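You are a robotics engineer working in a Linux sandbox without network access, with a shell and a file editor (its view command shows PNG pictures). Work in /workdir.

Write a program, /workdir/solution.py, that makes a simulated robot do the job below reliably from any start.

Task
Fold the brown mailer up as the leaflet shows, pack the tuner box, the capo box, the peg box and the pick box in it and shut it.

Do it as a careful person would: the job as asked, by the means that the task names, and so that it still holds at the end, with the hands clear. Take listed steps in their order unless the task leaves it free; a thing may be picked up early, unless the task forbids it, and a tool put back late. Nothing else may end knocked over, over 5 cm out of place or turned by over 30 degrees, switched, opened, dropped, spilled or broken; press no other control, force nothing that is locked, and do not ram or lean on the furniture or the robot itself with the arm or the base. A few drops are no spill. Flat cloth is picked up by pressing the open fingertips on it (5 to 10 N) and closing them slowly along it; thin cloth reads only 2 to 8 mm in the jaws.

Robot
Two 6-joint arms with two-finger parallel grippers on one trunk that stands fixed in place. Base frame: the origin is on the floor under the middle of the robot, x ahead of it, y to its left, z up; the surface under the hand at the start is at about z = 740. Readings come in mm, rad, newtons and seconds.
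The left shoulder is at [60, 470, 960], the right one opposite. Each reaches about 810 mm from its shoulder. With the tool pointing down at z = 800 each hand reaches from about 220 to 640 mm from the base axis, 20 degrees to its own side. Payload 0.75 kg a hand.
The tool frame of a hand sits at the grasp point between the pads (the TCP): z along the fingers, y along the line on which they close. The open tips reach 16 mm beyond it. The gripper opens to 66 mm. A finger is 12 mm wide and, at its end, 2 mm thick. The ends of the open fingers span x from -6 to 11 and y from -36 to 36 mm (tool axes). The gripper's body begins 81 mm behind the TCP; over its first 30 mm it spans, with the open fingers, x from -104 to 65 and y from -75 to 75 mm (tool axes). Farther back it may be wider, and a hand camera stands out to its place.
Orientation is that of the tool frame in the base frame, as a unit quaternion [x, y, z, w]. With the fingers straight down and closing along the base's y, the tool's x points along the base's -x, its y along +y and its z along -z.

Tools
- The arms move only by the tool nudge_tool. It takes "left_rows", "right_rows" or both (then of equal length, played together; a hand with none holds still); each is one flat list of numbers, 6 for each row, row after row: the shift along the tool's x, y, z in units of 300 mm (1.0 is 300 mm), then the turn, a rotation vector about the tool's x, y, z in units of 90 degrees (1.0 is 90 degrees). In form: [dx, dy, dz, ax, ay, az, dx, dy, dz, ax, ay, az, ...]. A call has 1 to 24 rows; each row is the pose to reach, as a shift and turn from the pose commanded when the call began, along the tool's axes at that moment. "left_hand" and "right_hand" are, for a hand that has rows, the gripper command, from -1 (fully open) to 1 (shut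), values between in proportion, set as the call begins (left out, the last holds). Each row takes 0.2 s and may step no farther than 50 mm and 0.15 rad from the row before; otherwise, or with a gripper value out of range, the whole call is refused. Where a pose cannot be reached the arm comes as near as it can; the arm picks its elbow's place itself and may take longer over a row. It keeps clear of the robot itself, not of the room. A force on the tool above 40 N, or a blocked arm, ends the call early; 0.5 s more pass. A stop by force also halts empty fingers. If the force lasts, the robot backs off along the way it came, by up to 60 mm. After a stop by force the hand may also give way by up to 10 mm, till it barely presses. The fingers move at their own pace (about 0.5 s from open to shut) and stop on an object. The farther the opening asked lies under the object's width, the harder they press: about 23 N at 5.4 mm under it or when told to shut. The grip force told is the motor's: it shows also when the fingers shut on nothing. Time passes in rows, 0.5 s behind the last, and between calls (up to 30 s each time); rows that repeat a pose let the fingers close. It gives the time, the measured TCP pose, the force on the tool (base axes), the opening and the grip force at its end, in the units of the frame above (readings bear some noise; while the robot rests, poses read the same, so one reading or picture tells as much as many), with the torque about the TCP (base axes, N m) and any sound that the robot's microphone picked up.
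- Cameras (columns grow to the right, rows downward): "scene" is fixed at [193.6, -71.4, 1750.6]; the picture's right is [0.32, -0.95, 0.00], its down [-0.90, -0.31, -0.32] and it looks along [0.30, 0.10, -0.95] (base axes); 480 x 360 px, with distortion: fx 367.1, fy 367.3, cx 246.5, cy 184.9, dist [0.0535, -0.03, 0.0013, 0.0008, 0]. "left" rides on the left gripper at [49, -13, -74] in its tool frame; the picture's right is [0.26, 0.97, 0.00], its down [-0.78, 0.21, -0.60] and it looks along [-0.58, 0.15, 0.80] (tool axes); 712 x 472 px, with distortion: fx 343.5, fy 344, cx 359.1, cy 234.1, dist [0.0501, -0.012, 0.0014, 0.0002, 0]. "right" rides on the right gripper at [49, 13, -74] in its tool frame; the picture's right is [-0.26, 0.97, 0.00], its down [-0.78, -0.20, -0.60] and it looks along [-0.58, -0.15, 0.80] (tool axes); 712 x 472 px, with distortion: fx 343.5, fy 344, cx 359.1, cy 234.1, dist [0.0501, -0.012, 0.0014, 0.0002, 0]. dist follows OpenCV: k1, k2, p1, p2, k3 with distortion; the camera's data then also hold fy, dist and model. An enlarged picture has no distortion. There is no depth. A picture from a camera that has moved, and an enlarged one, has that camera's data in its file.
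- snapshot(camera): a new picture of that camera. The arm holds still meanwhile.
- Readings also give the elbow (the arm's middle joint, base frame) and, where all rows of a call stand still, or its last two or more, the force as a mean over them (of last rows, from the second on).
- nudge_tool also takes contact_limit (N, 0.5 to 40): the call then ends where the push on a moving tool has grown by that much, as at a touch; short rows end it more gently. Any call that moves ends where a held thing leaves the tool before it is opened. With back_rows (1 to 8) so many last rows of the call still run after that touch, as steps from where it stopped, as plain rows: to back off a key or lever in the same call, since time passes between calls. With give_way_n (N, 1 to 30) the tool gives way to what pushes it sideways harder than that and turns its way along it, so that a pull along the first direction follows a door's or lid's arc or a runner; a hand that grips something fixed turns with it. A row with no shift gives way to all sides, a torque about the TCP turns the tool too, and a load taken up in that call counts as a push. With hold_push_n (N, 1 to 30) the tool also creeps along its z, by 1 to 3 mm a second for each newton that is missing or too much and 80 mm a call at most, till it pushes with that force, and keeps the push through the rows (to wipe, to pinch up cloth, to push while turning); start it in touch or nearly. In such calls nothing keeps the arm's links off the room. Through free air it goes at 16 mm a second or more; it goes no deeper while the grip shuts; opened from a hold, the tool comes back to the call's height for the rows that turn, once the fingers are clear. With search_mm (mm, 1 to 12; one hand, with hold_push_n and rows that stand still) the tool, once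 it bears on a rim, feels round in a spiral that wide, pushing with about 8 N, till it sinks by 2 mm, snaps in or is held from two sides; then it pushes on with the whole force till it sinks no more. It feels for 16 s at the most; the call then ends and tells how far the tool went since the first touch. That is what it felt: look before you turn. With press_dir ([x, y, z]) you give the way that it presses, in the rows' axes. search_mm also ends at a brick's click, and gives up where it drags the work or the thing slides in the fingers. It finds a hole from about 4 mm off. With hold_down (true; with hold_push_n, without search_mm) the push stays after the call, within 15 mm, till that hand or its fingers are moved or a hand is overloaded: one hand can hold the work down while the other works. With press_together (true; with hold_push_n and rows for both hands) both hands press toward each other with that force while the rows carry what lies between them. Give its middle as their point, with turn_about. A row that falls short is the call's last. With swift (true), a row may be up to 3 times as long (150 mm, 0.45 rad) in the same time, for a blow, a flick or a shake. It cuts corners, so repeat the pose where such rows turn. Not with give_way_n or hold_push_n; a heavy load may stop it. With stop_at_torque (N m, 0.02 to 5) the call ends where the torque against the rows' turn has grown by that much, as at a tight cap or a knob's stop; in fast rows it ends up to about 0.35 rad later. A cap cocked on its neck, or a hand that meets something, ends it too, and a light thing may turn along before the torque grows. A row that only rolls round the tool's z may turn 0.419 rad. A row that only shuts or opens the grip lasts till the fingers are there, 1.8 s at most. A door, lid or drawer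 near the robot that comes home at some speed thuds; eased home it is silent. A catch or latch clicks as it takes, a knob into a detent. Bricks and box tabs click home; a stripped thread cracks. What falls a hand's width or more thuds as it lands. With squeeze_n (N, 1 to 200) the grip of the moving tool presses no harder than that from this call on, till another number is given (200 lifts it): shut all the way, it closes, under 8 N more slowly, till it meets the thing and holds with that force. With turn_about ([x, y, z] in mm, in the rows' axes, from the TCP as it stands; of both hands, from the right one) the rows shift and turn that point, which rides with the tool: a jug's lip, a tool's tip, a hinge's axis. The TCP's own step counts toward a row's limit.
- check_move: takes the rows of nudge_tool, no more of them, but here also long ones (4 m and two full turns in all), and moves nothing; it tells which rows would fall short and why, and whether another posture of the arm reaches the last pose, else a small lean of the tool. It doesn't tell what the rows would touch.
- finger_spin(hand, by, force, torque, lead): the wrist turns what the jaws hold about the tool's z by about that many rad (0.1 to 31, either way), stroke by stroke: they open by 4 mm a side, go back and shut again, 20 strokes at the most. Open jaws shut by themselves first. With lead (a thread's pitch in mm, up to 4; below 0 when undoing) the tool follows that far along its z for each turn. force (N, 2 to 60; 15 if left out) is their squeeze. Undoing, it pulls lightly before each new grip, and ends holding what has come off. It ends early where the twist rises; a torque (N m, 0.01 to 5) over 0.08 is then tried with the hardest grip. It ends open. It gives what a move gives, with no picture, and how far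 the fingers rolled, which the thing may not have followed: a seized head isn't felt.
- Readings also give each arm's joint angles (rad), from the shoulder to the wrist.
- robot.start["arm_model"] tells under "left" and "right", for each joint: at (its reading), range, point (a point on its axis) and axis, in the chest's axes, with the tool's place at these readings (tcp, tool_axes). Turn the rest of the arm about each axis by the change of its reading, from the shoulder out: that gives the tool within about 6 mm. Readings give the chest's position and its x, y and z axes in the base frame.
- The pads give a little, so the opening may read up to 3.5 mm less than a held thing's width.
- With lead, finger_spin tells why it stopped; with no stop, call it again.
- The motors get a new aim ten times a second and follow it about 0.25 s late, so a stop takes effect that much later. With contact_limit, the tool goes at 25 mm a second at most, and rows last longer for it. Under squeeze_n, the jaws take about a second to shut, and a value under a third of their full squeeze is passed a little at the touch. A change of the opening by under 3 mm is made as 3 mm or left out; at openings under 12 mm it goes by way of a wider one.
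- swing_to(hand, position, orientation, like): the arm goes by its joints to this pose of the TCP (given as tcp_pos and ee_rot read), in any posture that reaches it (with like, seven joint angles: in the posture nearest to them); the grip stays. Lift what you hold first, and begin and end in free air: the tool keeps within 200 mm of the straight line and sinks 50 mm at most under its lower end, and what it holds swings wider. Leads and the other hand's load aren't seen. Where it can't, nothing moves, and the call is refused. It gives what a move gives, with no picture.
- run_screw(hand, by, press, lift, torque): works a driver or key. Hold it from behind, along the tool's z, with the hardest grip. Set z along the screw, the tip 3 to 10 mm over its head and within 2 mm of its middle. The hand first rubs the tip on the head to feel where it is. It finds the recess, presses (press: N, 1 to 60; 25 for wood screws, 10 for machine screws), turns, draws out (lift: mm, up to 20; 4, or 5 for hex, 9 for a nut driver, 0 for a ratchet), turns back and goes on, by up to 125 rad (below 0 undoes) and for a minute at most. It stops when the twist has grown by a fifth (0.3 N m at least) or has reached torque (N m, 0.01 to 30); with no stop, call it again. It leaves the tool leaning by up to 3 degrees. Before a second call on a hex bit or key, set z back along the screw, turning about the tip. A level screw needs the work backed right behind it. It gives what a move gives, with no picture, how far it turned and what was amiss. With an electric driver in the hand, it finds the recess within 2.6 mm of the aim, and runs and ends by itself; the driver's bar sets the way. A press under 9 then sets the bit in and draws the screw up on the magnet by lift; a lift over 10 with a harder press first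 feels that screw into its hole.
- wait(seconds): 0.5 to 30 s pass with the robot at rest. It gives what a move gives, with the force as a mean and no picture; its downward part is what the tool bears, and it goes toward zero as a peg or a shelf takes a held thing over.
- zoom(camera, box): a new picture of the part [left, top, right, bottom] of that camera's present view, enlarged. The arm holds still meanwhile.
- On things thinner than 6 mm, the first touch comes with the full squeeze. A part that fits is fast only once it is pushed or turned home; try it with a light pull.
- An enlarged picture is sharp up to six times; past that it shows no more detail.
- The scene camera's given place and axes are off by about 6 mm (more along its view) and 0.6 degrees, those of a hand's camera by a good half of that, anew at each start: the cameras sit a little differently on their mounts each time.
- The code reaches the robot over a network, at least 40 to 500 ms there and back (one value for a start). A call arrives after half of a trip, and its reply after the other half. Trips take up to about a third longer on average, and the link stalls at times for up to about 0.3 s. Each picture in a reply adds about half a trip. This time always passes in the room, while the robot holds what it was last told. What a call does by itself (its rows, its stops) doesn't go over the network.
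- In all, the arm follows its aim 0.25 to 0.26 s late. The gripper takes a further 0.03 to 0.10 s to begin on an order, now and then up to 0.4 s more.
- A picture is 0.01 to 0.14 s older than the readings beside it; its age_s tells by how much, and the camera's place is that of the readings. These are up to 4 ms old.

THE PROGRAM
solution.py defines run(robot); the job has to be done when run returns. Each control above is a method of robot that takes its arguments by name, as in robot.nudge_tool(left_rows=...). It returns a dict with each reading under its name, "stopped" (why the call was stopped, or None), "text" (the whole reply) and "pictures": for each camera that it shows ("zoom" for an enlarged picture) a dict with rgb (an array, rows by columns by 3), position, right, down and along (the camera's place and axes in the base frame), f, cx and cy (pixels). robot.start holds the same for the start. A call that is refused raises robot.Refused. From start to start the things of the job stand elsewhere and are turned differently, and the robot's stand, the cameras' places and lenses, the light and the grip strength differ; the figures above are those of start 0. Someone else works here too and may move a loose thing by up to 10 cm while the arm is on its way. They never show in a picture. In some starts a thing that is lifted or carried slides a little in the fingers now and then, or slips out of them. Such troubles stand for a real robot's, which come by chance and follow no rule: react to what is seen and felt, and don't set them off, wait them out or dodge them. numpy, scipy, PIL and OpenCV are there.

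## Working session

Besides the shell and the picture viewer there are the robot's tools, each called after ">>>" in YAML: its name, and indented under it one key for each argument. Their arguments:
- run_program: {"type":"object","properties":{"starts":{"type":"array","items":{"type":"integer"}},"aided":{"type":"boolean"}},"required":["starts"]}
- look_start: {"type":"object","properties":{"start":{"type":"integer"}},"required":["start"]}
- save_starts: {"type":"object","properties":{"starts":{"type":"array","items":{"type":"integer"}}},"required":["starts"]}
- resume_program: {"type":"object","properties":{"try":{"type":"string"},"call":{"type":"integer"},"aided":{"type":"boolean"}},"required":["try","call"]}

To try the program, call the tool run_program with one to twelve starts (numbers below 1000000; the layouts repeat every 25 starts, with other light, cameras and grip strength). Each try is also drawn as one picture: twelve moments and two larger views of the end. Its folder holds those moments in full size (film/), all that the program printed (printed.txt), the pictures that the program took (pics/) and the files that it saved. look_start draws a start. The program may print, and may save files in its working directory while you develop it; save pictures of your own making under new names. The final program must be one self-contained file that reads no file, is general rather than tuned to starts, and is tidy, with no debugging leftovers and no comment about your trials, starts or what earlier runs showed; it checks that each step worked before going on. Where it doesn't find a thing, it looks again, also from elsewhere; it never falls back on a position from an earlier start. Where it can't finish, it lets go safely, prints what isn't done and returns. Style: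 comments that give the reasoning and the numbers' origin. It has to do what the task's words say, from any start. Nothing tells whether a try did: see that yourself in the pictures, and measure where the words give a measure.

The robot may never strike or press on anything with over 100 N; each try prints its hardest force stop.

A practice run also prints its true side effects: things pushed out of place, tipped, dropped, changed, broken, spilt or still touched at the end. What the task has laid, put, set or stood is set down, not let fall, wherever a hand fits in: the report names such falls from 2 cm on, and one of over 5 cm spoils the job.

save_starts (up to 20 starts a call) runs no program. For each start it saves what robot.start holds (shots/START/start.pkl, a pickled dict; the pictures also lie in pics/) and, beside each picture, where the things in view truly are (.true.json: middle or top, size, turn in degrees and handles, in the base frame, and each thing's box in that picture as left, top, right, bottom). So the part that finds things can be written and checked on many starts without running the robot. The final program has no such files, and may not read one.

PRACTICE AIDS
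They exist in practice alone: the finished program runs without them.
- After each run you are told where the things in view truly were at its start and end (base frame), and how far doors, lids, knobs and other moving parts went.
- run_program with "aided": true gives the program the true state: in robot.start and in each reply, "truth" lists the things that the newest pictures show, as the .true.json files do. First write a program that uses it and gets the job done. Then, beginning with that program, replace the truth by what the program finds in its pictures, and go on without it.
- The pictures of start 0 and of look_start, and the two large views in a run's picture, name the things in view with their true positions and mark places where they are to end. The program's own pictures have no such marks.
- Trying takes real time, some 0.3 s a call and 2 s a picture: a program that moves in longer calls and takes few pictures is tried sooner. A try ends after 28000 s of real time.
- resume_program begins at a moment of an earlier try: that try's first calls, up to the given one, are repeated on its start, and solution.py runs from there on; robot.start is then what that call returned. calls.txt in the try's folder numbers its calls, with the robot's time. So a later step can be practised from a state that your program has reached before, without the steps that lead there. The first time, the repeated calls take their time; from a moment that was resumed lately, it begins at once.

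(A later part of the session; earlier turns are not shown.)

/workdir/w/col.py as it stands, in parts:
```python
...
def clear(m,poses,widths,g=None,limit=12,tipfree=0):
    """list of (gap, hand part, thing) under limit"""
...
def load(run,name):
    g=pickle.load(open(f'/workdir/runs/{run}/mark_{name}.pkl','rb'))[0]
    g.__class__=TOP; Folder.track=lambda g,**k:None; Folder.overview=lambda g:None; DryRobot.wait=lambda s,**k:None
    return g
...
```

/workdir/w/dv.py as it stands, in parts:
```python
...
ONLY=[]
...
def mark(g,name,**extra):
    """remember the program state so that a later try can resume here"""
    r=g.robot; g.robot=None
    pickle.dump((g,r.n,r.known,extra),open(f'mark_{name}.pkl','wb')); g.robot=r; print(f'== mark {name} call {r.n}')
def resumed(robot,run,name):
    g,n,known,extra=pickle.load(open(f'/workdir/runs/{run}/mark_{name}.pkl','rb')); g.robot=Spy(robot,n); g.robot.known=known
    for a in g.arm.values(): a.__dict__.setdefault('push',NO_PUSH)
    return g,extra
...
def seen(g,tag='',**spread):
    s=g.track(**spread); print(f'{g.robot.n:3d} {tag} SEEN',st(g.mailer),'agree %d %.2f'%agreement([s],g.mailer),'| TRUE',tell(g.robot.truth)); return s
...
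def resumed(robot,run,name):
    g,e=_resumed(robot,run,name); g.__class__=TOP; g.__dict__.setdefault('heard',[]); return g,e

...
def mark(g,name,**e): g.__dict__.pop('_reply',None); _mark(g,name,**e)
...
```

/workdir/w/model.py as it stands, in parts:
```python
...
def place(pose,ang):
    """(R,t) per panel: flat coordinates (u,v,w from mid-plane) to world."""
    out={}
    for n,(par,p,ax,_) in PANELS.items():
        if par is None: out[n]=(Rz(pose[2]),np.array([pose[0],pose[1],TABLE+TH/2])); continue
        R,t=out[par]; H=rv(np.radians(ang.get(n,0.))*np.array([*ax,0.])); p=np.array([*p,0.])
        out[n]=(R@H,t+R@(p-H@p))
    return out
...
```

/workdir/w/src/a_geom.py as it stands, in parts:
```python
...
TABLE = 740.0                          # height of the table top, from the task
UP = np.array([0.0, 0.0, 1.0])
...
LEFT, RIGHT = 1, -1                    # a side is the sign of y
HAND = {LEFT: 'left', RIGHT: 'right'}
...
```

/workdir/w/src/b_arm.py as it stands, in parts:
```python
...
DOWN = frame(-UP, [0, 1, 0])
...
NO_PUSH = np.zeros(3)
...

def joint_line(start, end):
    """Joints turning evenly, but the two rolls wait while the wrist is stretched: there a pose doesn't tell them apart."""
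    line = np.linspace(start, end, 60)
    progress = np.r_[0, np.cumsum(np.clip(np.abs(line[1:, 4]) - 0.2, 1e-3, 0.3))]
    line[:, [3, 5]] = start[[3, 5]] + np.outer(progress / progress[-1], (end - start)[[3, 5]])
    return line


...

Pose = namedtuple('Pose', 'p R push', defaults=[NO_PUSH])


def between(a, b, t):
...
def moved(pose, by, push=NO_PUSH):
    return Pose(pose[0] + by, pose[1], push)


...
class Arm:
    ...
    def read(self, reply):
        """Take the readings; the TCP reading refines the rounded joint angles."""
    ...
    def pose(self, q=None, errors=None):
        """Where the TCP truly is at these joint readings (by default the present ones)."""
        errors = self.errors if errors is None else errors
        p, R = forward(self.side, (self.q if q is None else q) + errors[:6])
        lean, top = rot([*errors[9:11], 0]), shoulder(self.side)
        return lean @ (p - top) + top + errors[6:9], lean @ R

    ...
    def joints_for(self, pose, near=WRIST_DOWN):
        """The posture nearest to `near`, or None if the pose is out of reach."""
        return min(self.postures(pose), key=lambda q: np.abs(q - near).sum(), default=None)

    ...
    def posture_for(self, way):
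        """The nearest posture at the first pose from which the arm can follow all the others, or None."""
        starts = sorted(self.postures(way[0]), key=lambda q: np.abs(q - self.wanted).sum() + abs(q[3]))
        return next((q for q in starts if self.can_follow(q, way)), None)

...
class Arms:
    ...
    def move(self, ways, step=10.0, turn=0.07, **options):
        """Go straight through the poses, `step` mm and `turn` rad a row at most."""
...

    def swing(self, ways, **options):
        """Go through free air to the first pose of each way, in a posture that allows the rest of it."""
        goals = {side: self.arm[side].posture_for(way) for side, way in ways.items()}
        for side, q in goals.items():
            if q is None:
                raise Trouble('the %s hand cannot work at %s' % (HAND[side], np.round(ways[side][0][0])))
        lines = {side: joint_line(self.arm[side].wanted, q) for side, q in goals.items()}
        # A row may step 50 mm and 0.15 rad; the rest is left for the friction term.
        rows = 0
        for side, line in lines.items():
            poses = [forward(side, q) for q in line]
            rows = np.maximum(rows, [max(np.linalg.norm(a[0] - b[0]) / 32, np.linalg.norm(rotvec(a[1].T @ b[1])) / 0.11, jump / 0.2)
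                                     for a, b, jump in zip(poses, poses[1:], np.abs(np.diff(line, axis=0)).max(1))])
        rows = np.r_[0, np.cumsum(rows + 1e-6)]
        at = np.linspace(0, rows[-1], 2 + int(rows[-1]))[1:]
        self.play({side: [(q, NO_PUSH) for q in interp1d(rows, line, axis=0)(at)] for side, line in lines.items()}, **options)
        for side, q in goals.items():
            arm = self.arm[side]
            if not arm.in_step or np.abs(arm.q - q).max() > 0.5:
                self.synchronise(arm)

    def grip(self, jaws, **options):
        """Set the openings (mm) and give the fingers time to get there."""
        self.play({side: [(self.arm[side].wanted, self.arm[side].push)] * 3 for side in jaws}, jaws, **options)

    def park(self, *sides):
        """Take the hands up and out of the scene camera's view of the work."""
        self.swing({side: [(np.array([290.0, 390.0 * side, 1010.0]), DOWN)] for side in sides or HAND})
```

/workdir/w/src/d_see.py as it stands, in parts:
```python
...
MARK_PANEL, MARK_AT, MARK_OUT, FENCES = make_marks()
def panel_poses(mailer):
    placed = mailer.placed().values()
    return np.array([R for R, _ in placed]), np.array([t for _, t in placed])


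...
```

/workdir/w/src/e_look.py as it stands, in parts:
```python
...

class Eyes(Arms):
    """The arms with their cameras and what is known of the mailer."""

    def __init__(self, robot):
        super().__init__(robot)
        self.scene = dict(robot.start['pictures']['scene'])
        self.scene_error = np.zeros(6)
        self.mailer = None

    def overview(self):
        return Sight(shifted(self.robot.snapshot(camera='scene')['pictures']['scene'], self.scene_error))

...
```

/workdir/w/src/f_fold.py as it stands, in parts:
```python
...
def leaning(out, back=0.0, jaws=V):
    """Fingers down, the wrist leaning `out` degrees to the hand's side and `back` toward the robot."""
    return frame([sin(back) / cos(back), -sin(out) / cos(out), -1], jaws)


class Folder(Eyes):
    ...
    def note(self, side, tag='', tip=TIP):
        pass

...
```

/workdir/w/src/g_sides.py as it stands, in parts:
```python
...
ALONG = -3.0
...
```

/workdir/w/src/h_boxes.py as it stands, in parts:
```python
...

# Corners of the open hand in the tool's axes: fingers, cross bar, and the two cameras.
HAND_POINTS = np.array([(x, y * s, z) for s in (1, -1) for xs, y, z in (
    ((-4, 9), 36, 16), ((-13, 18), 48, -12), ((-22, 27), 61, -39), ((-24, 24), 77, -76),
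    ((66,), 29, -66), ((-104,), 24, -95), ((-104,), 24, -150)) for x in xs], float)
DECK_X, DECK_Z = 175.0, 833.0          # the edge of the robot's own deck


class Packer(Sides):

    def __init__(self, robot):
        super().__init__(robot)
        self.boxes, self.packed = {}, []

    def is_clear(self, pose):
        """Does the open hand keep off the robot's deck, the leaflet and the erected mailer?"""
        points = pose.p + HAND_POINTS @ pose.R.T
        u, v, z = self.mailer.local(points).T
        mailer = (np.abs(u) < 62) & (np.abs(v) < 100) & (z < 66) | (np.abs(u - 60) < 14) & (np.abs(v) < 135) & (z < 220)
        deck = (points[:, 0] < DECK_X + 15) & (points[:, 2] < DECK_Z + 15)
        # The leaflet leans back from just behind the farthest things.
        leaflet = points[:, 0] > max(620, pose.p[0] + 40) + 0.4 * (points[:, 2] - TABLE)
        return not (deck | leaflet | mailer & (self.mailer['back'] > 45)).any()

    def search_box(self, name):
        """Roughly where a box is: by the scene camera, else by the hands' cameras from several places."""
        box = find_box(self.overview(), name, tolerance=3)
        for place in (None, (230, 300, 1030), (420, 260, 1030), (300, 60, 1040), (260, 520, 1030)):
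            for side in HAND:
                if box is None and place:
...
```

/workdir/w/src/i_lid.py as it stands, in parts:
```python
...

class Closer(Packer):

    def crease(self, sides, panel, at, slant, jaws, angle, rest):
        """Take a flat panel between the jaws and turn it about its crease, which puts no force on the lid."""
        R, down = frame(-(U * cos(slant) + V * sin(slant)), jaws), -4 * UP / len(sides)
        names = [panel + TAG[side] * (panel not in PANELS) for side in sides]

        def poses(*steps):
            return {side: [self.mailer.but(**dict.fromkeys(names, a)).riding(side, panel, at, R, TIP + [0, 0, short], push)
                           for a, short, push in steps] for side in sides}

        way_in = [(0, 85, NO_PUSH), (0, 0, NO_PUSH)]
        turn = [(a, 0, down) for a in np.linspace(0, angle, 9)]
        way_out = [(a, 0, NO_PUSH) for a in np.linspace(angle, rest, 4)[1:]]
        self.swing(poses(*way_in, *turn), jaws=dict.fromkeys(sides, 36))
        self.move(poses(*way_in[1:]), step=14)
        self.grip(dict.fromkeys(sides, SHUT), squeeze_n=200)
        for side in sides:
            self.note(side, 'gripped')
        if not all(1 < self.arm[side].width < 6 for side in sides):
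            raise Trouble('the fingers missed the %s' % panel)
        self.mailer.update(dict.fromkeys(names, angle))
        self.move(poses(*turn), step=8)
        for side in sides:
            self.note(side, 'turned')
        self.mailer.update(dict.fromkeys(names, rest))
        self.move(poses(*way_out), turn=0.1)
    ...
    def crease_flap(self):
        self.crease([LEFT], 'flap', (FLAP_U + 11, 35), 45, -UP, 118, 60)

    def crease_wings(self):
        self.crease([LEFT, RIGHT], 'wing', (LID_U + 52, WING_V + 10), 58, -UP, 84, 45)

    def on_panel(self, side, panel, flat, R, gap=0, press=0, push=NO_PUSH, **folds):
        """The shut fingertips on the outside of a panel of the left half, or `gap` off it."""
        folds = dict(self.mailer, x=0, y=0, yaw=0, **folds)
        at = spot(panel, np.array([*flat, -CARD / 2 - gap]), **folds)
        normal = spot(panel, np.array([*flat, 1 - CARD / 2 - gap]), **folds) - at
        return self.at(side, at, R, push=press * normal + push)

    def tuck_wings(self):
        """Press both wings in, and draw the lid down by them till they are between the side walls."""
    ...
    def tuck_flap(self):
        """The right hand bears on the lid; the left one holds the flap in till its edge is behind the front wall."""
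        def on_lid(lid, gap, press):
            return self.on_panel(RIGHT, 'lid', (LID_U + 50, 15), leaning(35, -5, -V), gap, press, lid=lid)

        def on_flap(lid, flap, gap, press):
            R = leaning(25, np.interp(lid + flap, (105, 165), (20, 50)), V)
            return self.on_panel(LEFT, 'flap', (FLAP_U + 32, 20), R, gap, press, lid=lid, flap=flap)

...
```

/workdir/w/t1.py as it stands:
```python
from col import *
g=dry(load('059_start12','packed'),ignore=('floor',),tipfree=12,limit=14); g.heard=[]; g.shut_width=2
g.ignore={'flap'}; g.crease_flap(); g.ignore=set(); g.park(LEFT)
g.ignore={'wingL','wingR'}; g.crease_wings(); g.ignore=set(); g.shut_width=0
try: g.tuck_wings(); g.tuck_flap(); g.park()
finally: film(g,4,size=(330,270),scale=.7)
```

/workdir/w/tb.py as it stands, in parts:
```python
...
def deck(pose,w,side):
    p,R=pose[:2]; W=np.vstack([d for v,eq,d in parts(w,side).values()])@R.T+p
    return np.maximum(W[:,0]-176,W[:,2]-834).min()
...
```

View /workdir/w/a.png

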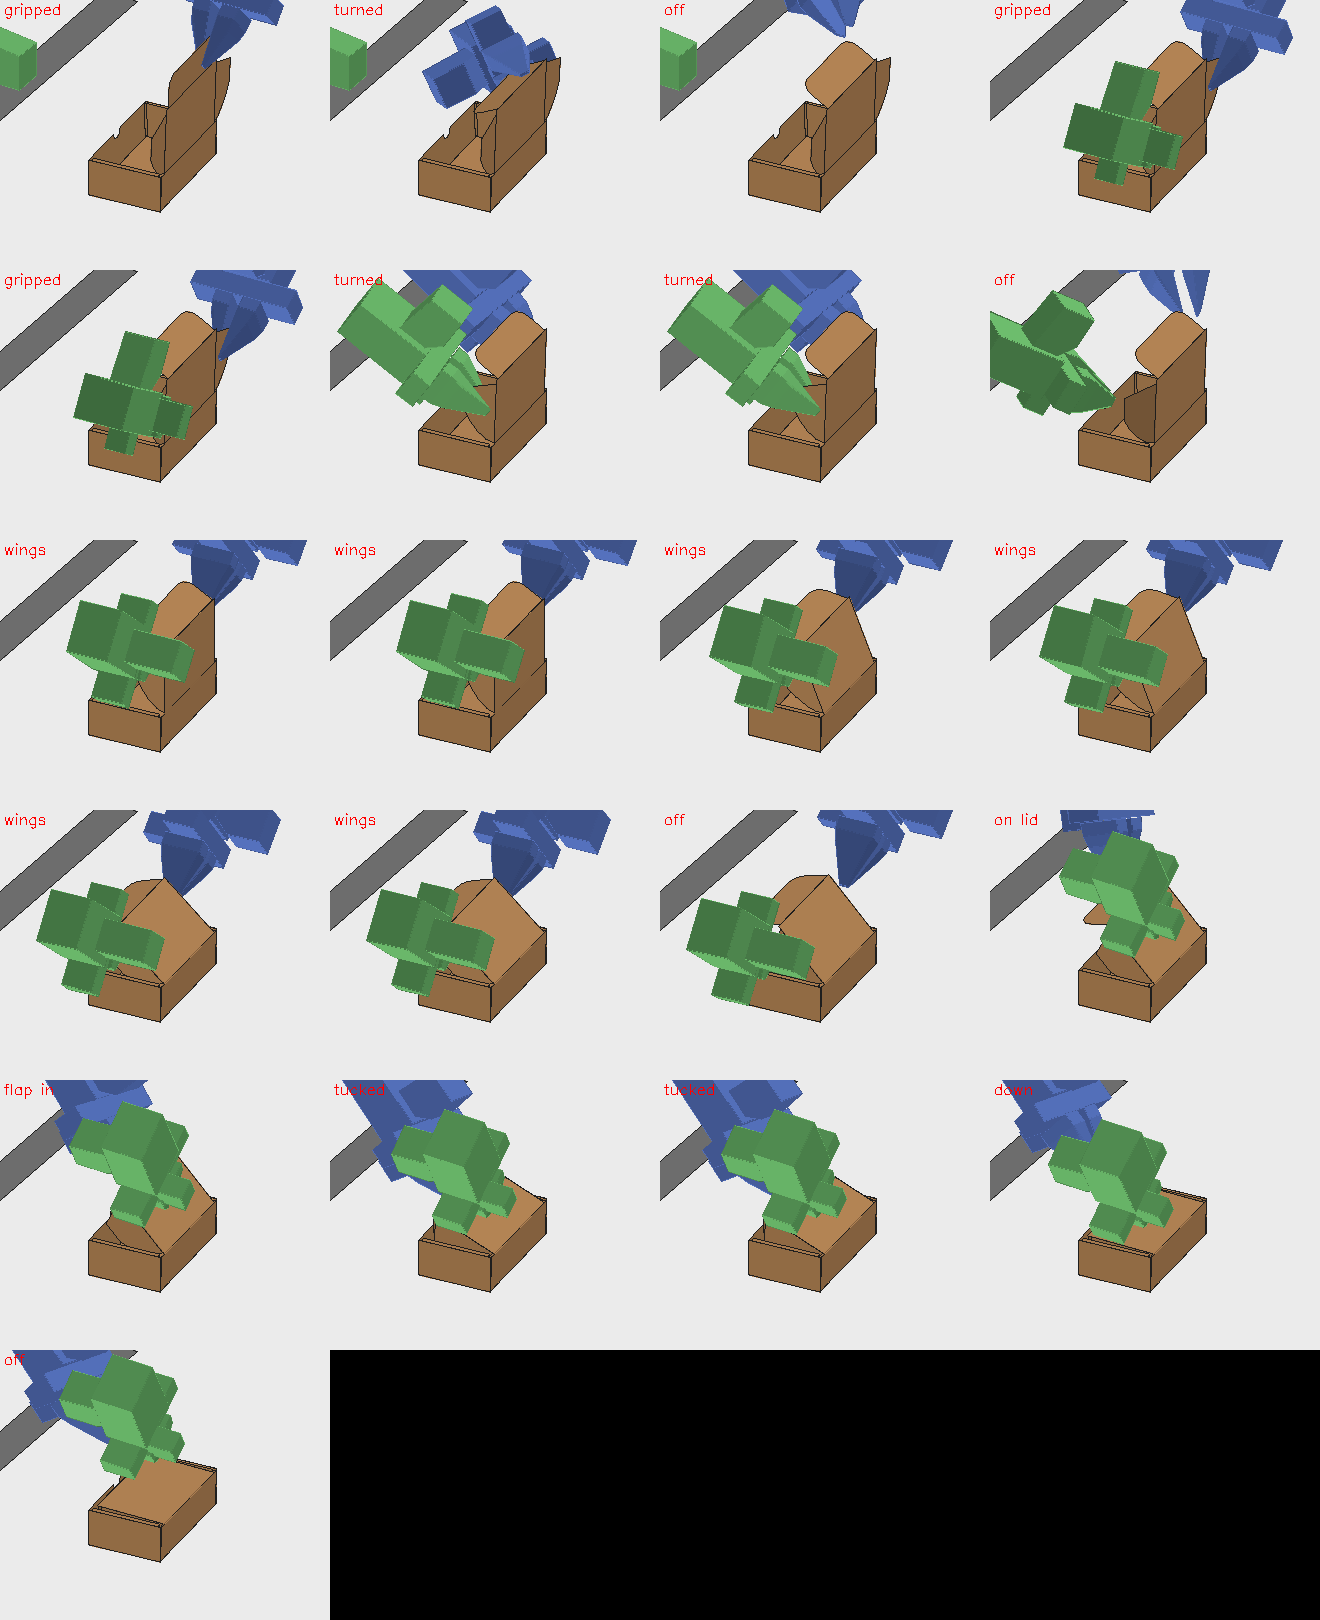

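```bash
cd /workdir/w; sed -i 's/45, -UP, 118, 60)/45, -UP, 100, 48)/; s/leaning(35, -5, -V), gap/leaning(40, (lid - 75) * 0.55, -V), gap/; s/leaning(25, np.interp(lid + flap, (105, 165), (20, 50)), V)/leaning(46, np.interp(lid + flap, (100, 170), (10, 40)), V)/' src/i_lid.py; python t1.py
```

```text
crease:22 n=28   q4=0.04 
crease:23 n=7    
crease:24 n=3    
crease:30 n=33 Lf-/lid:11@32 Lbar/topL:11@32 Lbar/outerL:11@32 Lbar/innerL:11@32 Lf+/lid:13@32 Lbar/frontearL:14@32 JUMP0.41 q4=0.19 
crease:34 n=12 Lf-/lid:12@0 Lf+/lid:13@0   
crease:35 n=3    
crease:36 n=5   q4=0.27 
<module>:3 n=20   q4=0.01 
crease:22 n=26   q4=0.05 
crease:23 n=7    
crease:24 n=3    
crease:30 n=25    
crease:34 n=9  JUMP0.31  
crease:35 n=3    
crease:36 n=5    
tuck_wings:63 n=16   q4=0.01 
tuck_wings:64 n=5    
tuck_wings:67 n=10 Lf-/wingL:9@9 Rf+/wingR:9@9 Rf+/lid:11@9 Lf-/lid:11@9   
tuck_wings:67 n=7 Lf-/wingL:7@4 Rf+/wingR:7@4 Lf-/lid:7@4 Rf+/lid:7@4   
tuck_wings:67 n=8 Lf-/lid:7@6 Rf+/lid:7@6 Lf-/wingL:7@4 Rf+/wingR:7@4   
tuck_wings:70 n=6 Lf-/wingL:9@0 Rf+/wingR:9@0 Lf-/lid:10@0 Rf+/lid:10@0   Traceback (most recent call last):
  File "/workdir/w/t1.py", line 5, in <module>
    try: g.tuck_wings(); g.tuck_flap(); g.park()
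                         ~~~~~~~~~~~^^
  File "/workdir/w/src/i_lid.py", line 85, in tuck_flap
    self.swing({LEFT: [on_flap(lid, flap, 50, 0)] + fold + tuck[LEFT], RIGHT: [on_lid(lid, 60, 0)] + tuck[RIGHT]})
    ~~~~~~~~~~^^^^^^^^^^^^^^^^^^^^^^^^^^^^^^^^^^^^^^^^^^^^^^^^^^^^^^^^^^^^^^^^^^^^^^^^^^^^^^^^^^^^^^^^^^^^^^^^^^^^
  File "/workdir/w/src/b_arm.py", line 280, in swing
    raise Trouble('the %s hand cannot work at %s' % (HAND[side], np.round(ways[side][0][0])))
a_geom.Trouble: the left hand cannot work at [312.  51. 938.]
```

```bash
cd /workdir/w; cat > t3.py <<'E'
from col import *
g=load('059_start12','packed'); g.mailer.update(wingL=88,wingR=88)
a=g.arm[LEFT]
for jn,J in (('V',V),('-V',-V),('U',U),('-U',-U)):
  for out in (0,20,40,52):
    row=[]
    for back in (32,42,52):
        R=leaning(out,back,J); res=[]; way=[]
        for lid,flap,gap in ((45,48,50),(45,48,3),(45,80,3),(45,112,3),(69,112,3),(69,112,35)):
            p=g.on_panel(LEFT,'flap',(FLAP_U+32,20),R,gap,lid=lid,flap=flap); way.append(p)
            res+=clear(g.mailer.but(lid=lid,flap=flap),{LEFT:p},{LEFT:0},None,40,14)
        q=a.posture_for(way)
        if q is None: row.append('---'.ljust(38)); continue
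        qs=[q]
        for p in way[1:]: qs.append(a.joints_for(p,qs[-1]))
        qs=np.array(qs); res.sort(); d=[r for r in res if r[2]=='deck']
        row.append(f"{res[0][1]}/{res[0][2]}:{res[0][0]:.0f} dk{d[0][0] if d else 99:.0f} q4={np.abs(qs[:,4]).min():.2f} lim{np.abs(qs[:,[3,5]]).max():.1f}".ljust(38))
    print(jn,out,*row)
E
python t3.py
```

```text
V 0 Lf+/flap:2 dk10 q4=0.88 lim1.8         Lcam/deck:-1 dk-1 q4=0.93 lim2.0       Lcam/deck:-12 dk-12 q4=1.02 lim2.2    
V 20 Lf+/flap:0 dk9 q4=0.46 lim2.1          Lcam/deck:-2 dk-2 q4=0.62 lim2.3       Lcam/deck:-13 dk-13 q4=0.80 lim2.4    
V 40 Lf+/flap:-3 dk8 q4=0.21 lim2.3         Lcam/deck:-3 dk-3 q4=0.43 lim1.8       Lcam/deck:-14 dk-14 q4=0.61 lim2.9    
V 52 Lf+/flap:-7 dk6 q4=0.15 lim0.9         Lcam/deck:-4 dk-4 q4=0.30 lim0.9       Lcam/deck:-14 dk-14 q4=0.52 lim1.2    
-V 0 Lf-/flap:2 dk12 q4=0.88 lim1.6         Ldummy/deck:-15 dk-15 q4=0.93 lim1.4   Ldummy/deck:-41 dk-41 q4=1.02 lim1.2  
-V 20 Lf-/flap:0 dk1 q4=0.46 lim1.6          Ldummy/deck:-22 dk-22 q4=0.62 lim1.3   Ldummy/deck:-44 dk-44 q4=0.80 lim1.4  
-V 40 Ldummy/deck:-17 dk-17 q4=0.16 lim2.4   Ldummy/deck:-34 dk-34 q4=0.38 lim2.1   Ldummy/deck:-45 dk-45 q4=0.61 lim1.9  
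-V 52 Ldummy/deck:-26 dk-26 q4=0.16 lim2.4   Ldummy/deck:-36 dk-36 q4=0.25 lim2.7   Ldummy/deck:-47 dk-47 q4=0.47 lim2.4  
U 0 Lf+/flap:4 dk12 q4=0.88 lim0.7         Lbar/deck:-9 dk-9 q4=0.93 lim0.9       Lbar/deck:-23 dk-23 q4=1.02 lim1.1    
U 20 Lf+/flap:3 dk5 q4=0.47 lim1.0          Lbar/deck:-13 dk-13 q4=0.62 lim1.2     Lbar/deck:-25 dk-25 q4=0.80 lim1.4    
U 40 Lbar/deck:-1 dk-1 q4=0.15 lim2.4       Lbar/deck:-13 dk-13 q4=0.37 lim2.1     Lbar/deck:-23 dk-23 q4=0.61 lim1.9    
U 52 Lbar/deck:-4 dk-4 q4=0.14 lim0.4       Lbar/deck:-12 dk-12 q4=0.30 lim1.1     Lbar/deck:-21 dk-21 q4=0.53 lim1.3    
-U 0 Lf-/flap:4 dk12 q4=0.94 lim2.6         Lbar/deck:-9 dk-9 q4=0.92 lim3.0       Lbar/deck:-23 dk-23 q4=1.01 lim2.8    
-U 20 Lf-/flap:3 dk3 q4=0.46 lim2.9          Lbar/deck:-14 dk-14 q4=0.61 lim2.6     Lbar/deck:-26 dk-26 q4=0.80 lim2.4    
-U 40 Lbar/deck:-5 dk-5 q4=0.15 lim2.6       Lbar/deck:-15 dk-15 q4=0.38 lim2.1     Lbar/deck:-25 dk-25 q4=0.61 lim1.9    
-U 52 Lbar/deck:-6 dk-6 q4=0.16 lim2.9       Lbar/deck:-14 dk-14 q4=0.31 lim2.6     Ldummy/deck:-27 dk-27 q4=0.53 lim2.4  
```

```bash
cd /workdir/w; python - <<'E'
s=open('src/i_lid.py').read()
s=s.replace("leaning(46, np.interp(lid + flap, (100, 170), (10, 40)), V)","leaning(14, np.interp(lid + flap, (100, 170), (30, 44)), V)")
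s=s.replace('''class Closer(Packer):
''','''class Closer(Packer):

    def shift_tray(self, goal):
        """Slide the erected mailer by its side walls."""
        R, start = leaning(4, 12, -V), self.mailer
        v = OUTER_V - 4

        def poses(*steps):
            return {s: [mailer.tcp(s, (-18, v, z), R, TIP) for mailer, z in steps] for s in HAND}

        self.mailer = start.but(**goal)
        self.swing(poses((start, 125), (start, 38), (self.mailer, 38)), jaws=dict.fromkeys(HAND, 40))
        self.move(poses((start, 38)), step=14)
        self.grip(dict.fromkeys(HAND, SHUT), squeeze_n=200)
        self.note(LEFT, 'walls'); self.note(RIGHT, 'walls')
        self.move(poses((self.mailer, 38)), step=6)
        self.grip(dict.fromkeys(HAND, 30))
        self.move(poses((self.mailer, 110)), step=16)
''')
open('src/i_lid.py','w').write(s)
E
sed -i 's/^g.ignore={.flap.}; g.crease_flap/g.shut_width=8; g.shift_tray(dict(x=400,y=0,yaw=0)); g.park(); g.shut_width=2\n&/' t1.py; python t1.py
```

```text
shift_tray:19 n=30    
shift_tray:20 n=7 Rf-/front:-6@6 Rf+/outerR:-6@6 Rf+/topR:-5@6 Lf+/front:-5@6 Rf+/frontearR:-3@6 Lf+/frontearL:-3@6   
shift_tray:21 n=3 Rf+/front:-7@0 Rf-/front:-6@0 Rf+/innerR:-1@0 Rf+/topR:-1@0 Rf+/frontearR:3@0 Lf+/outerL:3@0   
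shift_tray:23 n=9 Rf+/topR:-7@2 Rf+/outerR:-7@4 Lf+/topL:-6@4 Rf+/innerR:-6@2 Rf-/front:-6@0 Rf+/front:-6@0   
shift_tray:24 n=3 Rf-/innerR:11@0 Lf+/innerL:11@0 Rf-/topR:11@0 Lf+/topL:11@0 Lf-/outerL:11@0 Rf+/outerR:11@0   
shift_tray:25 n=5 Rf-/innerR:12@0 Rf-/topR:12@0 Lf+/innerL:12@0 Lf+/topL:12@0 Rf+/outerR:14@0 Lf-/outerL:14@0   
<module>:3 n=29    
crease:39 n=30   q4=0.02 
crease:40 n=7    
crease:41 n=3    
crease:47 n=33 Lf-/lid:11@32 Lbar/topL:11@32 Lbar/outerL:11@32 Lbar/innerL:11@32 Lf+/lid:13@32 Lbar/frontearL:14@32 JUMP0.34 q4=0.24 
crease:51 n=12 Lf-/lid:12@0 Lf+/lid:13@0 JUMP0.32 q4=0.27 
crease:52 n=3   q4=0.27 
crease:53 n=5   q4=0.27 
<module>:4 n=21   q4=0.05 
crease:39 n=26   q4=0.03 
crease:40 n=7    
crease:41 n=3    
crease:47 n=25  JUMP0.25  
crease:51 n=9  JUMP0.31  
crease:52 n=3    
crease:53 n=5    
tuck_wings:80 n=16   q4=0.00 
tuck_wings:81 n=5    
tuck_wings:84 n=10 Lf-/wingL:9@9 Rf+/wingR:9@9 Rf+/lid:11@9 Lf-/lid:11@9   
tuck_wings:84 n=7 Lf-/wingL:7@4 Rf+/wingR:7@4 Lf-/lid:7@4 Rf+/lid:7@4   
tuck_wings:84 n=8 Rf+/lid:7@6 Lf-/lid:7@6 Lf-/wingL:7@4 Rf+/wingR:7@4   
tuck_wings:87 n=6 Lf-/wingL:9@0 Rf+/wingR:9@0 Rf+/lid:10@0 Lf-/lid:10@0   
tuck_flap:102 n=39 Lf-/flap:-5@24 Lf+/flap:-3@24  q4=0.03 
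tuck_flap:103 n=7 Rf+/lid:1@6 Rf-/lid:7@6 Rf+/wingR:11@6   
tuck_flap:106 n=11 Rf+/lid:1@0 Rf-/lid:7@0 Rf+/wingR:11@0   
tuck_flap:109 n=13 Lf+/flap:3@8 Lf+/lid:3@8 Rf+/lid:3@12 Lf-/flap:3@8 Lf-/lid:3@8 Rf-/lid:9@12   
tuck_flap:111 n=7 Rf+/lid:3@0 Lf+/flap:5@0 Lf-/flap:5@0 Rf-/lid:9@0 Lf+/lid:10@0 Lf-/lid:10@0   
tuck_flap:113 n=6 Rf+/lid:6@5   
tuck_flap:115 n=8 Rf+/lid:6@0   
<module>:6 n=35   q4=0.00 
```

```bash
cd /workdir/w; python - <<'E'
s=open('src/b_arm.py').read()
s=s.replace('''def joint_line(start, end):''','''def joint_line(start, end, count=60):''').replace("line = np.linspace(start, end, 60)","line = np.linspace(start, end, count)")
s=s.replace('''lines = {side: joint_line(self.arm[side].wanted, q) for side, q in goals.items()}''','''lines = {side: self.free_line(self.arm[side], q) for side, q in goals.items()}''')
s=s.replace('''    def swing(self, ways, **options):''','''    def free_line(self, arm, goal):
        return joint_line(arm.wanted, goal)

    def swing(self, ways, **options):''')
s=s.replace('''self.swing({side: [(np.array([290.0, 390.0 * side, 1010.0]), DOWN)] for side in sides or HAND})''','''self.swing({side: [PARKED[side]] for side in sides or HAND})''')
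s=s.replace('''Pose = namedtuple('Pose', 'p R push', defaults=[NO_PUSH])
''','''Pose = namedtuple('Pose', 'p R push', defaults=[NO_PUSH])
PARKED = {side: Pose(np.array([290.0, 390.0 * side, 1010.0]), DOWN) for side in HAND}
''')
open('src/b_arm.py','w').write(s)

s=open('src/h_boxes.py').read()
i=s.index('# Corners of the open hand'); j=s.index('class Packer')
s=s[:i]+s[j:]
open('src/h_boxes.py','w').write(s)

s=open('src/e_look.py').read()
s=s.replace('''class Eyes(Arms):''','''# Corners of the open hand in the tool's axes: fingers, cross bar, and the two cameras.
HAND_POINTS = np.array([(x, y * s, z) for s in (1, -1) for xs, y, z in (
    ((-4, 9), 36, 16), ((-13, 18), 48, -12), ((-22, 27), 61, -39), ((-24, 24), 77, -76),
    ((66,), 29, -66), ((-104,), 24, -95), ((-104,), 24, -150)) for x in xs], float)
DECK_X, DECK_Z = 175.0, 833.0          # the edge of the robot's own deck


def card_points(mailer):
    """Points all over the panels: every third border mark, and the same drawn halfway in."""
    R, t = panel_poses(mailer)
    middles = np.array([[*np.mean(panel[3], axis=0), 0] for panel in PANELS.values()])
    number, border = np.tile(MARK_PANEL[::3], 2), MARK_AT[::3]
    flat = np.vstack([border, (border + middles[MARK_PANEL[::3]]) / 2])
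    return np.einsum('nij,nj->ni', R[number], flat) + t[number]


def hand_gap(pose, width, points):
    """About how far a hand, opened this wide, is from these points, the table and the deck."""
    x, y, z = ((points - pose[0]) @ pose[1]).T
    y, behind = np.abs(y), 16 - z
    parts = ([np.abs(x - 2.5) - 6.5 - 0.33 * behind, y - width / 2 - 2.5 - 0.46 * np.minimum(behind, 66), -behind, behind - 90],
             [np.abs(x) - 32, y - 77, 90 - behind, behind - 240], [np.abs(x + 19) - 85, y - 29, 82 - behind, behind - 170])
    corners = pose[0] + HAND_POINTS @ pose[1].T
    return min(min(np.max(part, axis=0).min() for part in parts), corners[:, 2].min() - TABLE - 15,
               np.maximum(corners[:, 0] - DECK_X, corners[:, 2] - DECK_Z).min())


class Eyes(Arms):''')
s=s.replace('''    def overview(self):''','''    def free_line(self, arm, goal):
        """Straight in the joints if that clears the mailer; else from above, or by way of the parking place."""
        if self.mailer is None:
            return joint_line(arm.wanted, goal)
        points, start, options = card_points(self.mailer), arm.wanted, []

        def gap(q):
            return hand_gap(arm.pose(q), max(arm.width, 30), points)

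        def raised(q, by):
            return arm.joints_for(moved(arm.pose(q), by * UP), q)

        parked, enough = arm.joints_for(PARKED[arm.side]), min(15, gap(start) - 2, gap(goal) - 2)
        for via in ([], [raised(goal, 60)], [raised(start, 60)], [raised(start, 60), raised(goal, 60)],
                    [parked], [parked, raised(goal, 60)], [raised(start, 60), parked, raised(goal, 60)]):
            if all(q is not None for q in via):
                stops = [start, *via, goal]
                line = np.vstack([joint_line(a, b, 120 // (len(via) + 1)) for a, b in zip(stops, stops[1:])])
                options.append((min(map(gap, line[::2])), line))
                if options[-1][0] >= enough:
                    break
        return max(options, key=lambda option: option[0])[1]

    def overview(self):''').replace("            return joint_line(arm.wanted, goal)\n        points","            return joint_line(arm.wanted, goal, 120)\n        points")
open('src/e_look.py','w').write(s)
s=open('src/i_lid.py').read()
s=s.replace("leaning(4, 12, -V), self.mailer","leaning(4, 9, -V), self.mailer").replace("(-18, v, z)","(ALONG, v, z)")
open('src/i_lid.py','w').write(s)
E
time python t1.py | grep -v "n=[0-9]* *$"
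cat > ../solution.py <<'E'
import sys
sys.path.insert(0,'/workdir/w')
from col import *
def run(robot):
    g,_=resumed(robot,'059_start12','packed')
    ONLY[:]='back lid flap wingL wingR front'.split()
    g.shift_tray(dict(x=400,y=0,yaw=0)); g.park(); seen(g); mark(g,'shifted')
    g.crease_flap(); g.park(LEFT); seen(g,flap=10,lid=3); mark(g,'flap')
    g.crease_wings(); g.park(); seen(g,wingL=10,wingR=10,lid=3,flap=3); mark(g,'wings')
    g.tuck_wings(); g.park(); seen(g,lid=10,flap=5); mark(g,'tucked')
    g.tuck_flap(); g.park(); seen(g,lid=10); mark(g,'shut')
E
```

```text
shift_tray:20 n=7 Lf+/innerL:-6@6 Lf+/topL:-6@6 Rf+/outerR:-6@6 Rf+/topR:-6@6 Lf+/front:-6@6 Rf+/frontearR:-4@6   
shift_tray:21 n=3 Rf+/topR:-2@0 Rf+/innerR:-2@0 Lf+/outerL:2@0 Rf-/front:2@0 Lf+/topL:2@0 Rf+/frontearR:2@0   
shift_tray:23 n=9 Rf+/innerR:-7@2 Rf+/topR:-7@2 Lf+/topL:-6@4 Rf+/outerR:-6@4 Lf+/frontearL:-6@4 Lf+/outerL:-5@2   
shift_tray:24 n=3 Rcam/wingR:9@0 Lcam/wingL:9@0 Rcam/lid:10@0 Lcam/lid:10@0 Lf+/innerL:11@0 Rf-/innerR:11@0   
shift_tray:25 n=5 Rcam/wingR:10@0 Lcam/wingL:10@0 Lcam/lid:10@0 Rcam/lid:10@0 Lcam/flap:13@4 Rcam/flap:13@4   
crease:39 n=30   q4=0.02 
crease:47 n=33 Lf-/lid:11@32 Lbar/topL:11@32 Lbar/outerL:11@32 Lbar/innerL:11@32 Lf+/lid:13@32 Lbar/frontearL:14@32 JUMP0.34 q4=0.24 
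crease:51 n=12 Lf-/lid:12@0 Lf+/lid:13@0 JUMP0.32 q4=0.27 
crease:52 n=3   q4=0.27 
crease:53 n=5   q4=0.27 
<module>:4 n=21   q4=0.05 
crease:39 n=26   q4=0.03 
crease:47 n=25  JUMP0.25  
crease:51 n=9  JUMP0.31  
tuck_wings:80 n=25   q4=0.00 
tuck_wings:84 n=10 Lf-/wingL:9@9 Rf+/wingR:9@9 Rf+/lid:11@9 Lf-/lid:11@9   
tuck_wings:84 n=7 Lf-/wingL:7@4 Rf+/wingR:7@4 Lf-/lid:7@4 Rf+/lid:7@4   
tuck_wings:84 n=8 Rf+/lid:7@6 Lf-/lid:7@6 Lf-/wingL:7@4 Rf+/wingR:7@4   
tuck_wings:87 n=6 Lf-/wingL:9@0 Rf+/wingR:9@0 Rf+/lid:10@0 Lf-/lid:10@0   
tuck_flap:102 n=40   q4=0.00 
tuck_flap:103 n=7 Rf+/lid:1@6 Rf-/lid:7@6 Rf+/wingR:11@6   
tuck_flap:106 n=11 Rf+/lid:1@0 Rf-/lid:7@0 Rf+/wingR:11@0   
tuck_flap:109 n=13 Lf+/flap:3@8 Lf+/lid:3@8 Rf+/lid:3@12 Lf-/flap:3@8 Lf-/lid:3@8 Rf-/lid:9@12   
tuck_flap:111 n=7 Rf+/lid:3@0 Lf+/flap:5@0 Lf-/flap:5@0 Rf-/lid:9@0 Lf+/lid:10@0 Lf-/lid:10@0   
tuck_flap:113 n=6 Rf+/lid:6@5   
tuck_flap:115 n=8 Rf+/lid:6@0   
<module>:6 n=35   q4=0.01 
real	0m7.494s
user	0m7.369s
sys	0m0.212s
```

>>> resume_program:
  try: "059_start12"
  call: 413
  aided: true

```text
start 12: the program crashed; ended at 1304 s after 47 calls; force stops 1, the hardest at 40 N; side effects: starter box flap is still touched; picture: runs/060_start12/film.png
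truly, at the start (base frame, mm): brown mailer middle [364.0, 46.0, 741.0], turned -64.0 degrees; tuner box middle [396.0, 298.0, 750.0], turned -52.0 degrees; brown mailer inside top [368.0, 48.0, 743.0], turned -64.0 degrees; capo box middle [679.0, 251.0, 749.0], turned -105.0 degrees; peg box middle [641.0, -289.0, 750.0], turned -62.0 degrees; pick box middle [402.0, -353.0, 749.0], turned -76.0 degrees; brown mailer right front ear middle [339.0, -92.0, 741.0], turned to -0.0 degrees (shut 90.0, open 0.0); brown mailer right inner wall middle [444.0, -120.0, 741.0], turned to 0.0 degrees (shut 90.0, open 0.0); brown mailer right wall top middle [431.0, -92.0, 741.0], turned to 0.0 degrees (shut 90.0, open 0.0); brown mailer right outer wall middle [417.0, -64.0, 741.0], turned to -0.0 degrees (shut 90.0, open 0.0); brown mailer right back ear middle [488.0, -21.0, 741.0], turned to 0.0 degrees (shut 90.0, open 0.0); brown mailer left outer wall middle [311.0, 156.0, 741.0], turned to -0.0 degrees (shut 90.0, open 0.0); brown mailer left wall top middle [297.0, 185.0, 741.0], turned to 0.0 degrees (shut 90.0, open 0.0); brown mailer front wall middle [289.0, 10.0, 741.0], turned to 0.0 degrees (shut 90.0, open 0.0); brown mailer left back ear middle [389.0, 185.0, 741.0], turned to 0.0 degrees (shut 90.0, open 0.0); brown mailer left front ear middle [240.0, 114.0, 741.0], turned to -0.0 degrees (shut 90.0, open 0.0)
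truly, at the end (base frame, mm): brown mailer middle [325.0, 7.0, 743.0], turned -88.0 degrees; tuner box middle [312.0, 33.0, 755.0], turned -89.0 degrees; brown mailer inside top [329.0, 7.0, 745.0], turned -88.0 degrees; capo box middle [357.0, 49.0, 753.0], turned -97.0 degrees; peg box middle [352.0, -17.0, 754.0], turned -89.0 degrees; pick box middle [314.0, -34.0, 754.0], turned -86.0 degrees; brown mailer lid middle [375.0, 9.0, 852.0], turned to 9.4 degrees (shut 90.0, open 0.0); brown mailer tuck flap middle [343.0, 8.0, 909.0], turned to 74.3 degrees (shut 90.0, open 0.0); brown mailer back wall middle [382.0, 9.0, 770.0], turned to 90.1 degrees (shut 90.0, open 0.0); brown mailer right lid wing middle [364.0, -90.0, 851.0], turned to 40.9 degrees (shut 90.0, open 0.0); brown mailer right back ear middle [360.0, -82.0, 769.0], turned to 89.5 degrees (shut 90.0, open 0.0); brown mailer right wall top middle [330.0, -83.0, 801.0], turned to 86.5 degrees (shut 90.0, open 0.0); brown mailer right inner wall middle [329.0, -79.0, 773.0], turned to 92.7 degrees (shut 90.0, open 0.0); brown mailer right outer wall middle [329.0, -86.0, 772.0], turned to 89.5 degrees (shut 90.0, open 0.0); brown mailer left lid wing middle [359.0, 106.0, 851.0], turned to 41.4 degrees (shut 90.0, open 0.0); brown mailer front wall middle [270.0, 6.0, 773.0], turned to 89.5 degrees (shut 90.0, open 0.0)
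truly, parts that move: brown mailer right front ear turns from 90 (shut) to 0 (open) degrees: -0 at the start, -0 to -0 on the way, -0 at the end; brown mailer right inner wall turns from 90 (shut) to 0 (open) degrees: 0 at the start, 0 to 97.8 on the way, 92.7 at the end; brown mailer right wall top turns from 90 (shut) to 0 (open) degrees: 0 at the start, 0 to 86.5 on the way, 86.5 at the end; brown mailer right outer wall turns from 90 (shut) to 0 (open) degrees: -0 at the start, -0 to 89.6 on the way, 89.5 at the end; brown mailer right back ear turns from 90 (shut) to 0 (open) degrees: 0 at the start, 0 to 89.5 on the way, 89.5 at the end; brown mailer left outer wall turns from 90 (shut) to 0 (open) degrees: -0 at the start, -0 to 89.6 on the way, 89.6 at the end; brown mailer left wall top turns from 90 (shut) to 0 (open) degrees: 0 at the start, 0 to 86.5 on the way, 86.5 at the end; brown mailer front wall turns from 90 (shut) to 0 (open) degrees: 0 at the start, 0 to 89.5 on the way, 89.5 at the end
tip [ 26.4 -78.5 129.6] lag [ 6.7 -5.6  2.7] F [ 0. -1. -0.] w 0.0 sq 16.6 flap=47 lid=2 wingL=42 wingR=42 @376,-3,0
449 wings l tip [ -7.2  72.1 111.1] lag [14.4 12.   6.7] F [ 5. -2. -3.] w 0.0 sq 16.3 flap=47 lid=3 wingL=42 wingR=42 @346,4,0
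449 wings r tip [ -6.  -73.4 114.7] lag [ 13.2 -10.7   3. ] F [ 1.  1. -2.] w 0.0 sq 16.4 flap=47 lid=3 wingL=42 wingR=42 @346,4,0
450 wings l tip [-27.   72.1  88.6] lag [13.2 12.   1.1] F [-1.  1.  1.] w 0.0 sq 15.9 back=91 lid=3 wingL=42 wingR=42 @325,8,2
450 wings r tip [-26.  -74.1  89.5] lag [ 12.2 -10.    0.2] F [2. 2. 1.] w 0.0 sq 16.7 back=91 lid=3 wingL=42 wingR=42 @325,8,2
451 off l tip [-10.  123.3  92.7] lag [-0.6  0.3  3.3] F [ 4. -1. -2.] w 0.0 sq 16.5 back=91 lid=2 wingL=42 wingR=42 @325,8,2
453  SEEN x=409.4 y=-4.3 yaw=-3.3 front=88 back=88 frontearL=89 backearL=89 frontearR=89 backearR=89 outerL=90 topL=83 innerL=97 outerR=90 topR=83 innerR=97 flap=44 lid=46 wingL=88 wingR=88 agree 331 0.04 | TRUE flap=47 lid=2 wingL=42 wingR=42 @325,8,2
== mark tucked call 453
456 on lid r tip [  6.4 -11.5  86.4] lag [19.  -3.5 10.4] F [-3. -2.  0.] w 0.0 sq 16.1 back=91 flap=48 front=90 lid=7 wingL=42 wingR=42 @325,8,2
457 flap in l tip [ -5.7  25.4 144.2] lag [-27.4  -5.4 -36.4] F [-4.  3. 26.] w 0.0 sq 16.5 back=91 flap=75 lid=19 wingL=40 wingR=40 @325,8,2 z749 tilt8
  !! call 458 STOP stopped in row 7 (left hand): the force on the tool passed its limit at 40 N (the readings are from after the stop); the commanded pose is now the measured one
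Traceback (most recent call last):
  File "solution.py", line 11, in run
    g.tuck_flap(); g.park(); seen(g,lid=10); mark(g,'shut')
    ~~~~~~~~~~~^^
  File "/workdir/w/src/i_lid.py", line 109, in tuck_flap
    self.move(tuck, step=4)
    ~~~~~~~~~^^^^^^^^^^^^^^
  File "/workdir/w/src/b_arm.py", line 274, in move
    self.play({side: path[1:] for side, path in paths.items()}, **options)
    ~~~~~~~~~^^^^^^^^^^^^^^^^^^^^^^^^^^^^^^^^^^^^^^^^^^^^^^^^^^^^^^^^^^^^^
  File "/workdir/w/src/b_arm.py", line 260, in play
    raise Trouble('the move was stopped: ' + stopped)
a_geom.Trouble: the move was stopped: stopped in row 7 (left hand): the force on the tool passed its limit at 40 N (the readings are from after the stop); the commanded pose is now the measured one
```

```bash
cd /workdir; cut -c1-260 runs/060_start12/printed.txt | sed 's/front=88 back=88 frontearL.*innerR=97//' | head -24
```

```text
417 walls l tip [-47.8 110.9  38.2] lag [-0.7  1.4 -0.2] F [ 2. -4. -1.] w 9.0 sq 21.5 back=89 front=89 wingL=1 @365,18,3
417 walls r tip [-34.7 -66.3  40.2] lag [-0.7  0.4 -2.2] F [-0.  0.  0.] w 9.1 sq 20.7 back=89 front=89 wingL=1 @365,18,3
423  SEEN x=399.1 y=1.3 yaw=0.5  agree 286 0.52 | TRUE wingL=1 @403,-5,-1
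== mark shifted call 423
427 gripped l tip [ 60.2  35.6 176.1] lag [ 1.3 -0.6 -0.7] F [-6.  4. -1.] w 2.0 sq 20.9 back=89 front=89 lid=-1 wingL=1 @403,-5,-1
429 turned l tip [ 52.6  35.6 165.2] lag [-2.3 -0.6 -2.4] F [-1.  2.  7.] w 2.0 sq 20.5 back=89 flap=99 front=89 lid=2 wingL=1 @404,-5,-1 z743 tilt2
432 off l tip [ 18.3  83.9 204.6] lag [-0.7  0.6  1.8] F [ 4. -3. -3.] w 22.1 sq 0.0 back=89 flap=47 front=89 wingL=1 @406,-6,-2
434  SEEN x=402.9 y=-0.4 yaw=-0.8  flap=44 lid=4 agree 312 0.68 | TRUE flap=47 wingL=1 @406,-6,-2
== mark flap call 434
438 gripped l tip [ 54.6  91.  110.8] lag [ 1.3  1.1 -0.6] F [ 0. -0.  1.] w 2.0 sq 21.1 flap=47 lid=2 @407,-7,-1
438 gripped r tip [ 54.8 -91.6 110. ] lag [ 1.1 -0.5  0.2] F [-2. -0. -0.] w 2.0 sq 20.7 flap=47 lid=2 @407,-7,-1
440 turned l tip [ 44.5  80.7 109.4] lag [1.4 2.4 0.6] F [-0. -1.  2.] w 2.1 sq 21.3 flap=47 lid=2 wingL=83 wingR=83 @408,-6,-2
440 turned r tip [ 45.6 -83.3 108.8] lag [0.4 0.2 1.2] F [-1. -3.  2.] w 2.0 sq 21.0 flap=47 lid=2 wingL=83 wingR=83 @408,-6,-2
443 off l tip [  6.7 128.9 144. ] lag [-1.   2.2  1.8] F [ 3. -3. -2.] w 22.0 sq 0.0 flap=47 lid=1 wingL=42 wingR=42 @411,-7,-2
445  SEEN x=408.3 y=-0.5 yaw=-1.3  flap=44 lid=5 wingL=45 wingR=47 agree 310 0.62 | TRUE flap=47 wingL=42 wingR=42 @411,-7,-2
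== mark wings call 445
448 wings l tip [ 24.2  76.8 125.9] lag [8.9 7.2 6.4] F [ 5.  1. -1.] w 0.0 sq 16.1 flap=47 lid=2 wingL=42 wingR=42 @376,-3,0
448 wings r tip [ 26.4 -78.5 129.6] lag [ 6.7 -5.6  2.7] F [ 0. -1. -0.] w 0.0 sq 16.6 flap=47 lid=2 wingL=42 wingR=42 @376,-3,0
449 wings l tip [ -7.2  72.1 111.1] lag [14.4 12.   6.7] F [ 5. -2. -3.] w 0.0 sq 16.3 flap=47 lid=3 wingL=42 wingR=42 @346,4,0
449 wings r tip [ -6.  -73.4 114.7] lag [ 13.2 -10.7   3. ] F [ 1.  1. -2.] w 0.0 sq 16.4 flap=47 lid=3 wingL=42 wingR=42 @346,4,0
450 wings l tip [-27.   72.1  88.6] lag [13.2 12.   1.1] F [-1.  1.  1.] w 0.0 sq 15.9 back=91 lid=3 wingL=42 wingR=42 @325,8,2
450 wings r tip [-26.  -74.1  89.5] lag [ 12.2 -10.    0.2] F [2. 2. 1.] w 0.0 sq 16.7 back=91 lid=3 wingL=42 wingR=42 @325,8,2
451 off l tip [-10.  123.3  92.7] lag [-0.6  0.3  3.3] F [ 4. -1. -2.] w 0.0 sq 16.5 back=91 lid=2 wingL=42 wingR=42 @325,8,2
453  SEEN x=409.4 y=-4.3 yaw=-3.3  flap=44 lid=46 wingL=88 wingR=88 agree 331 0.04 | TRUE flap=47 lid=2 wingL=42 wingR=42 @325,8,2
```

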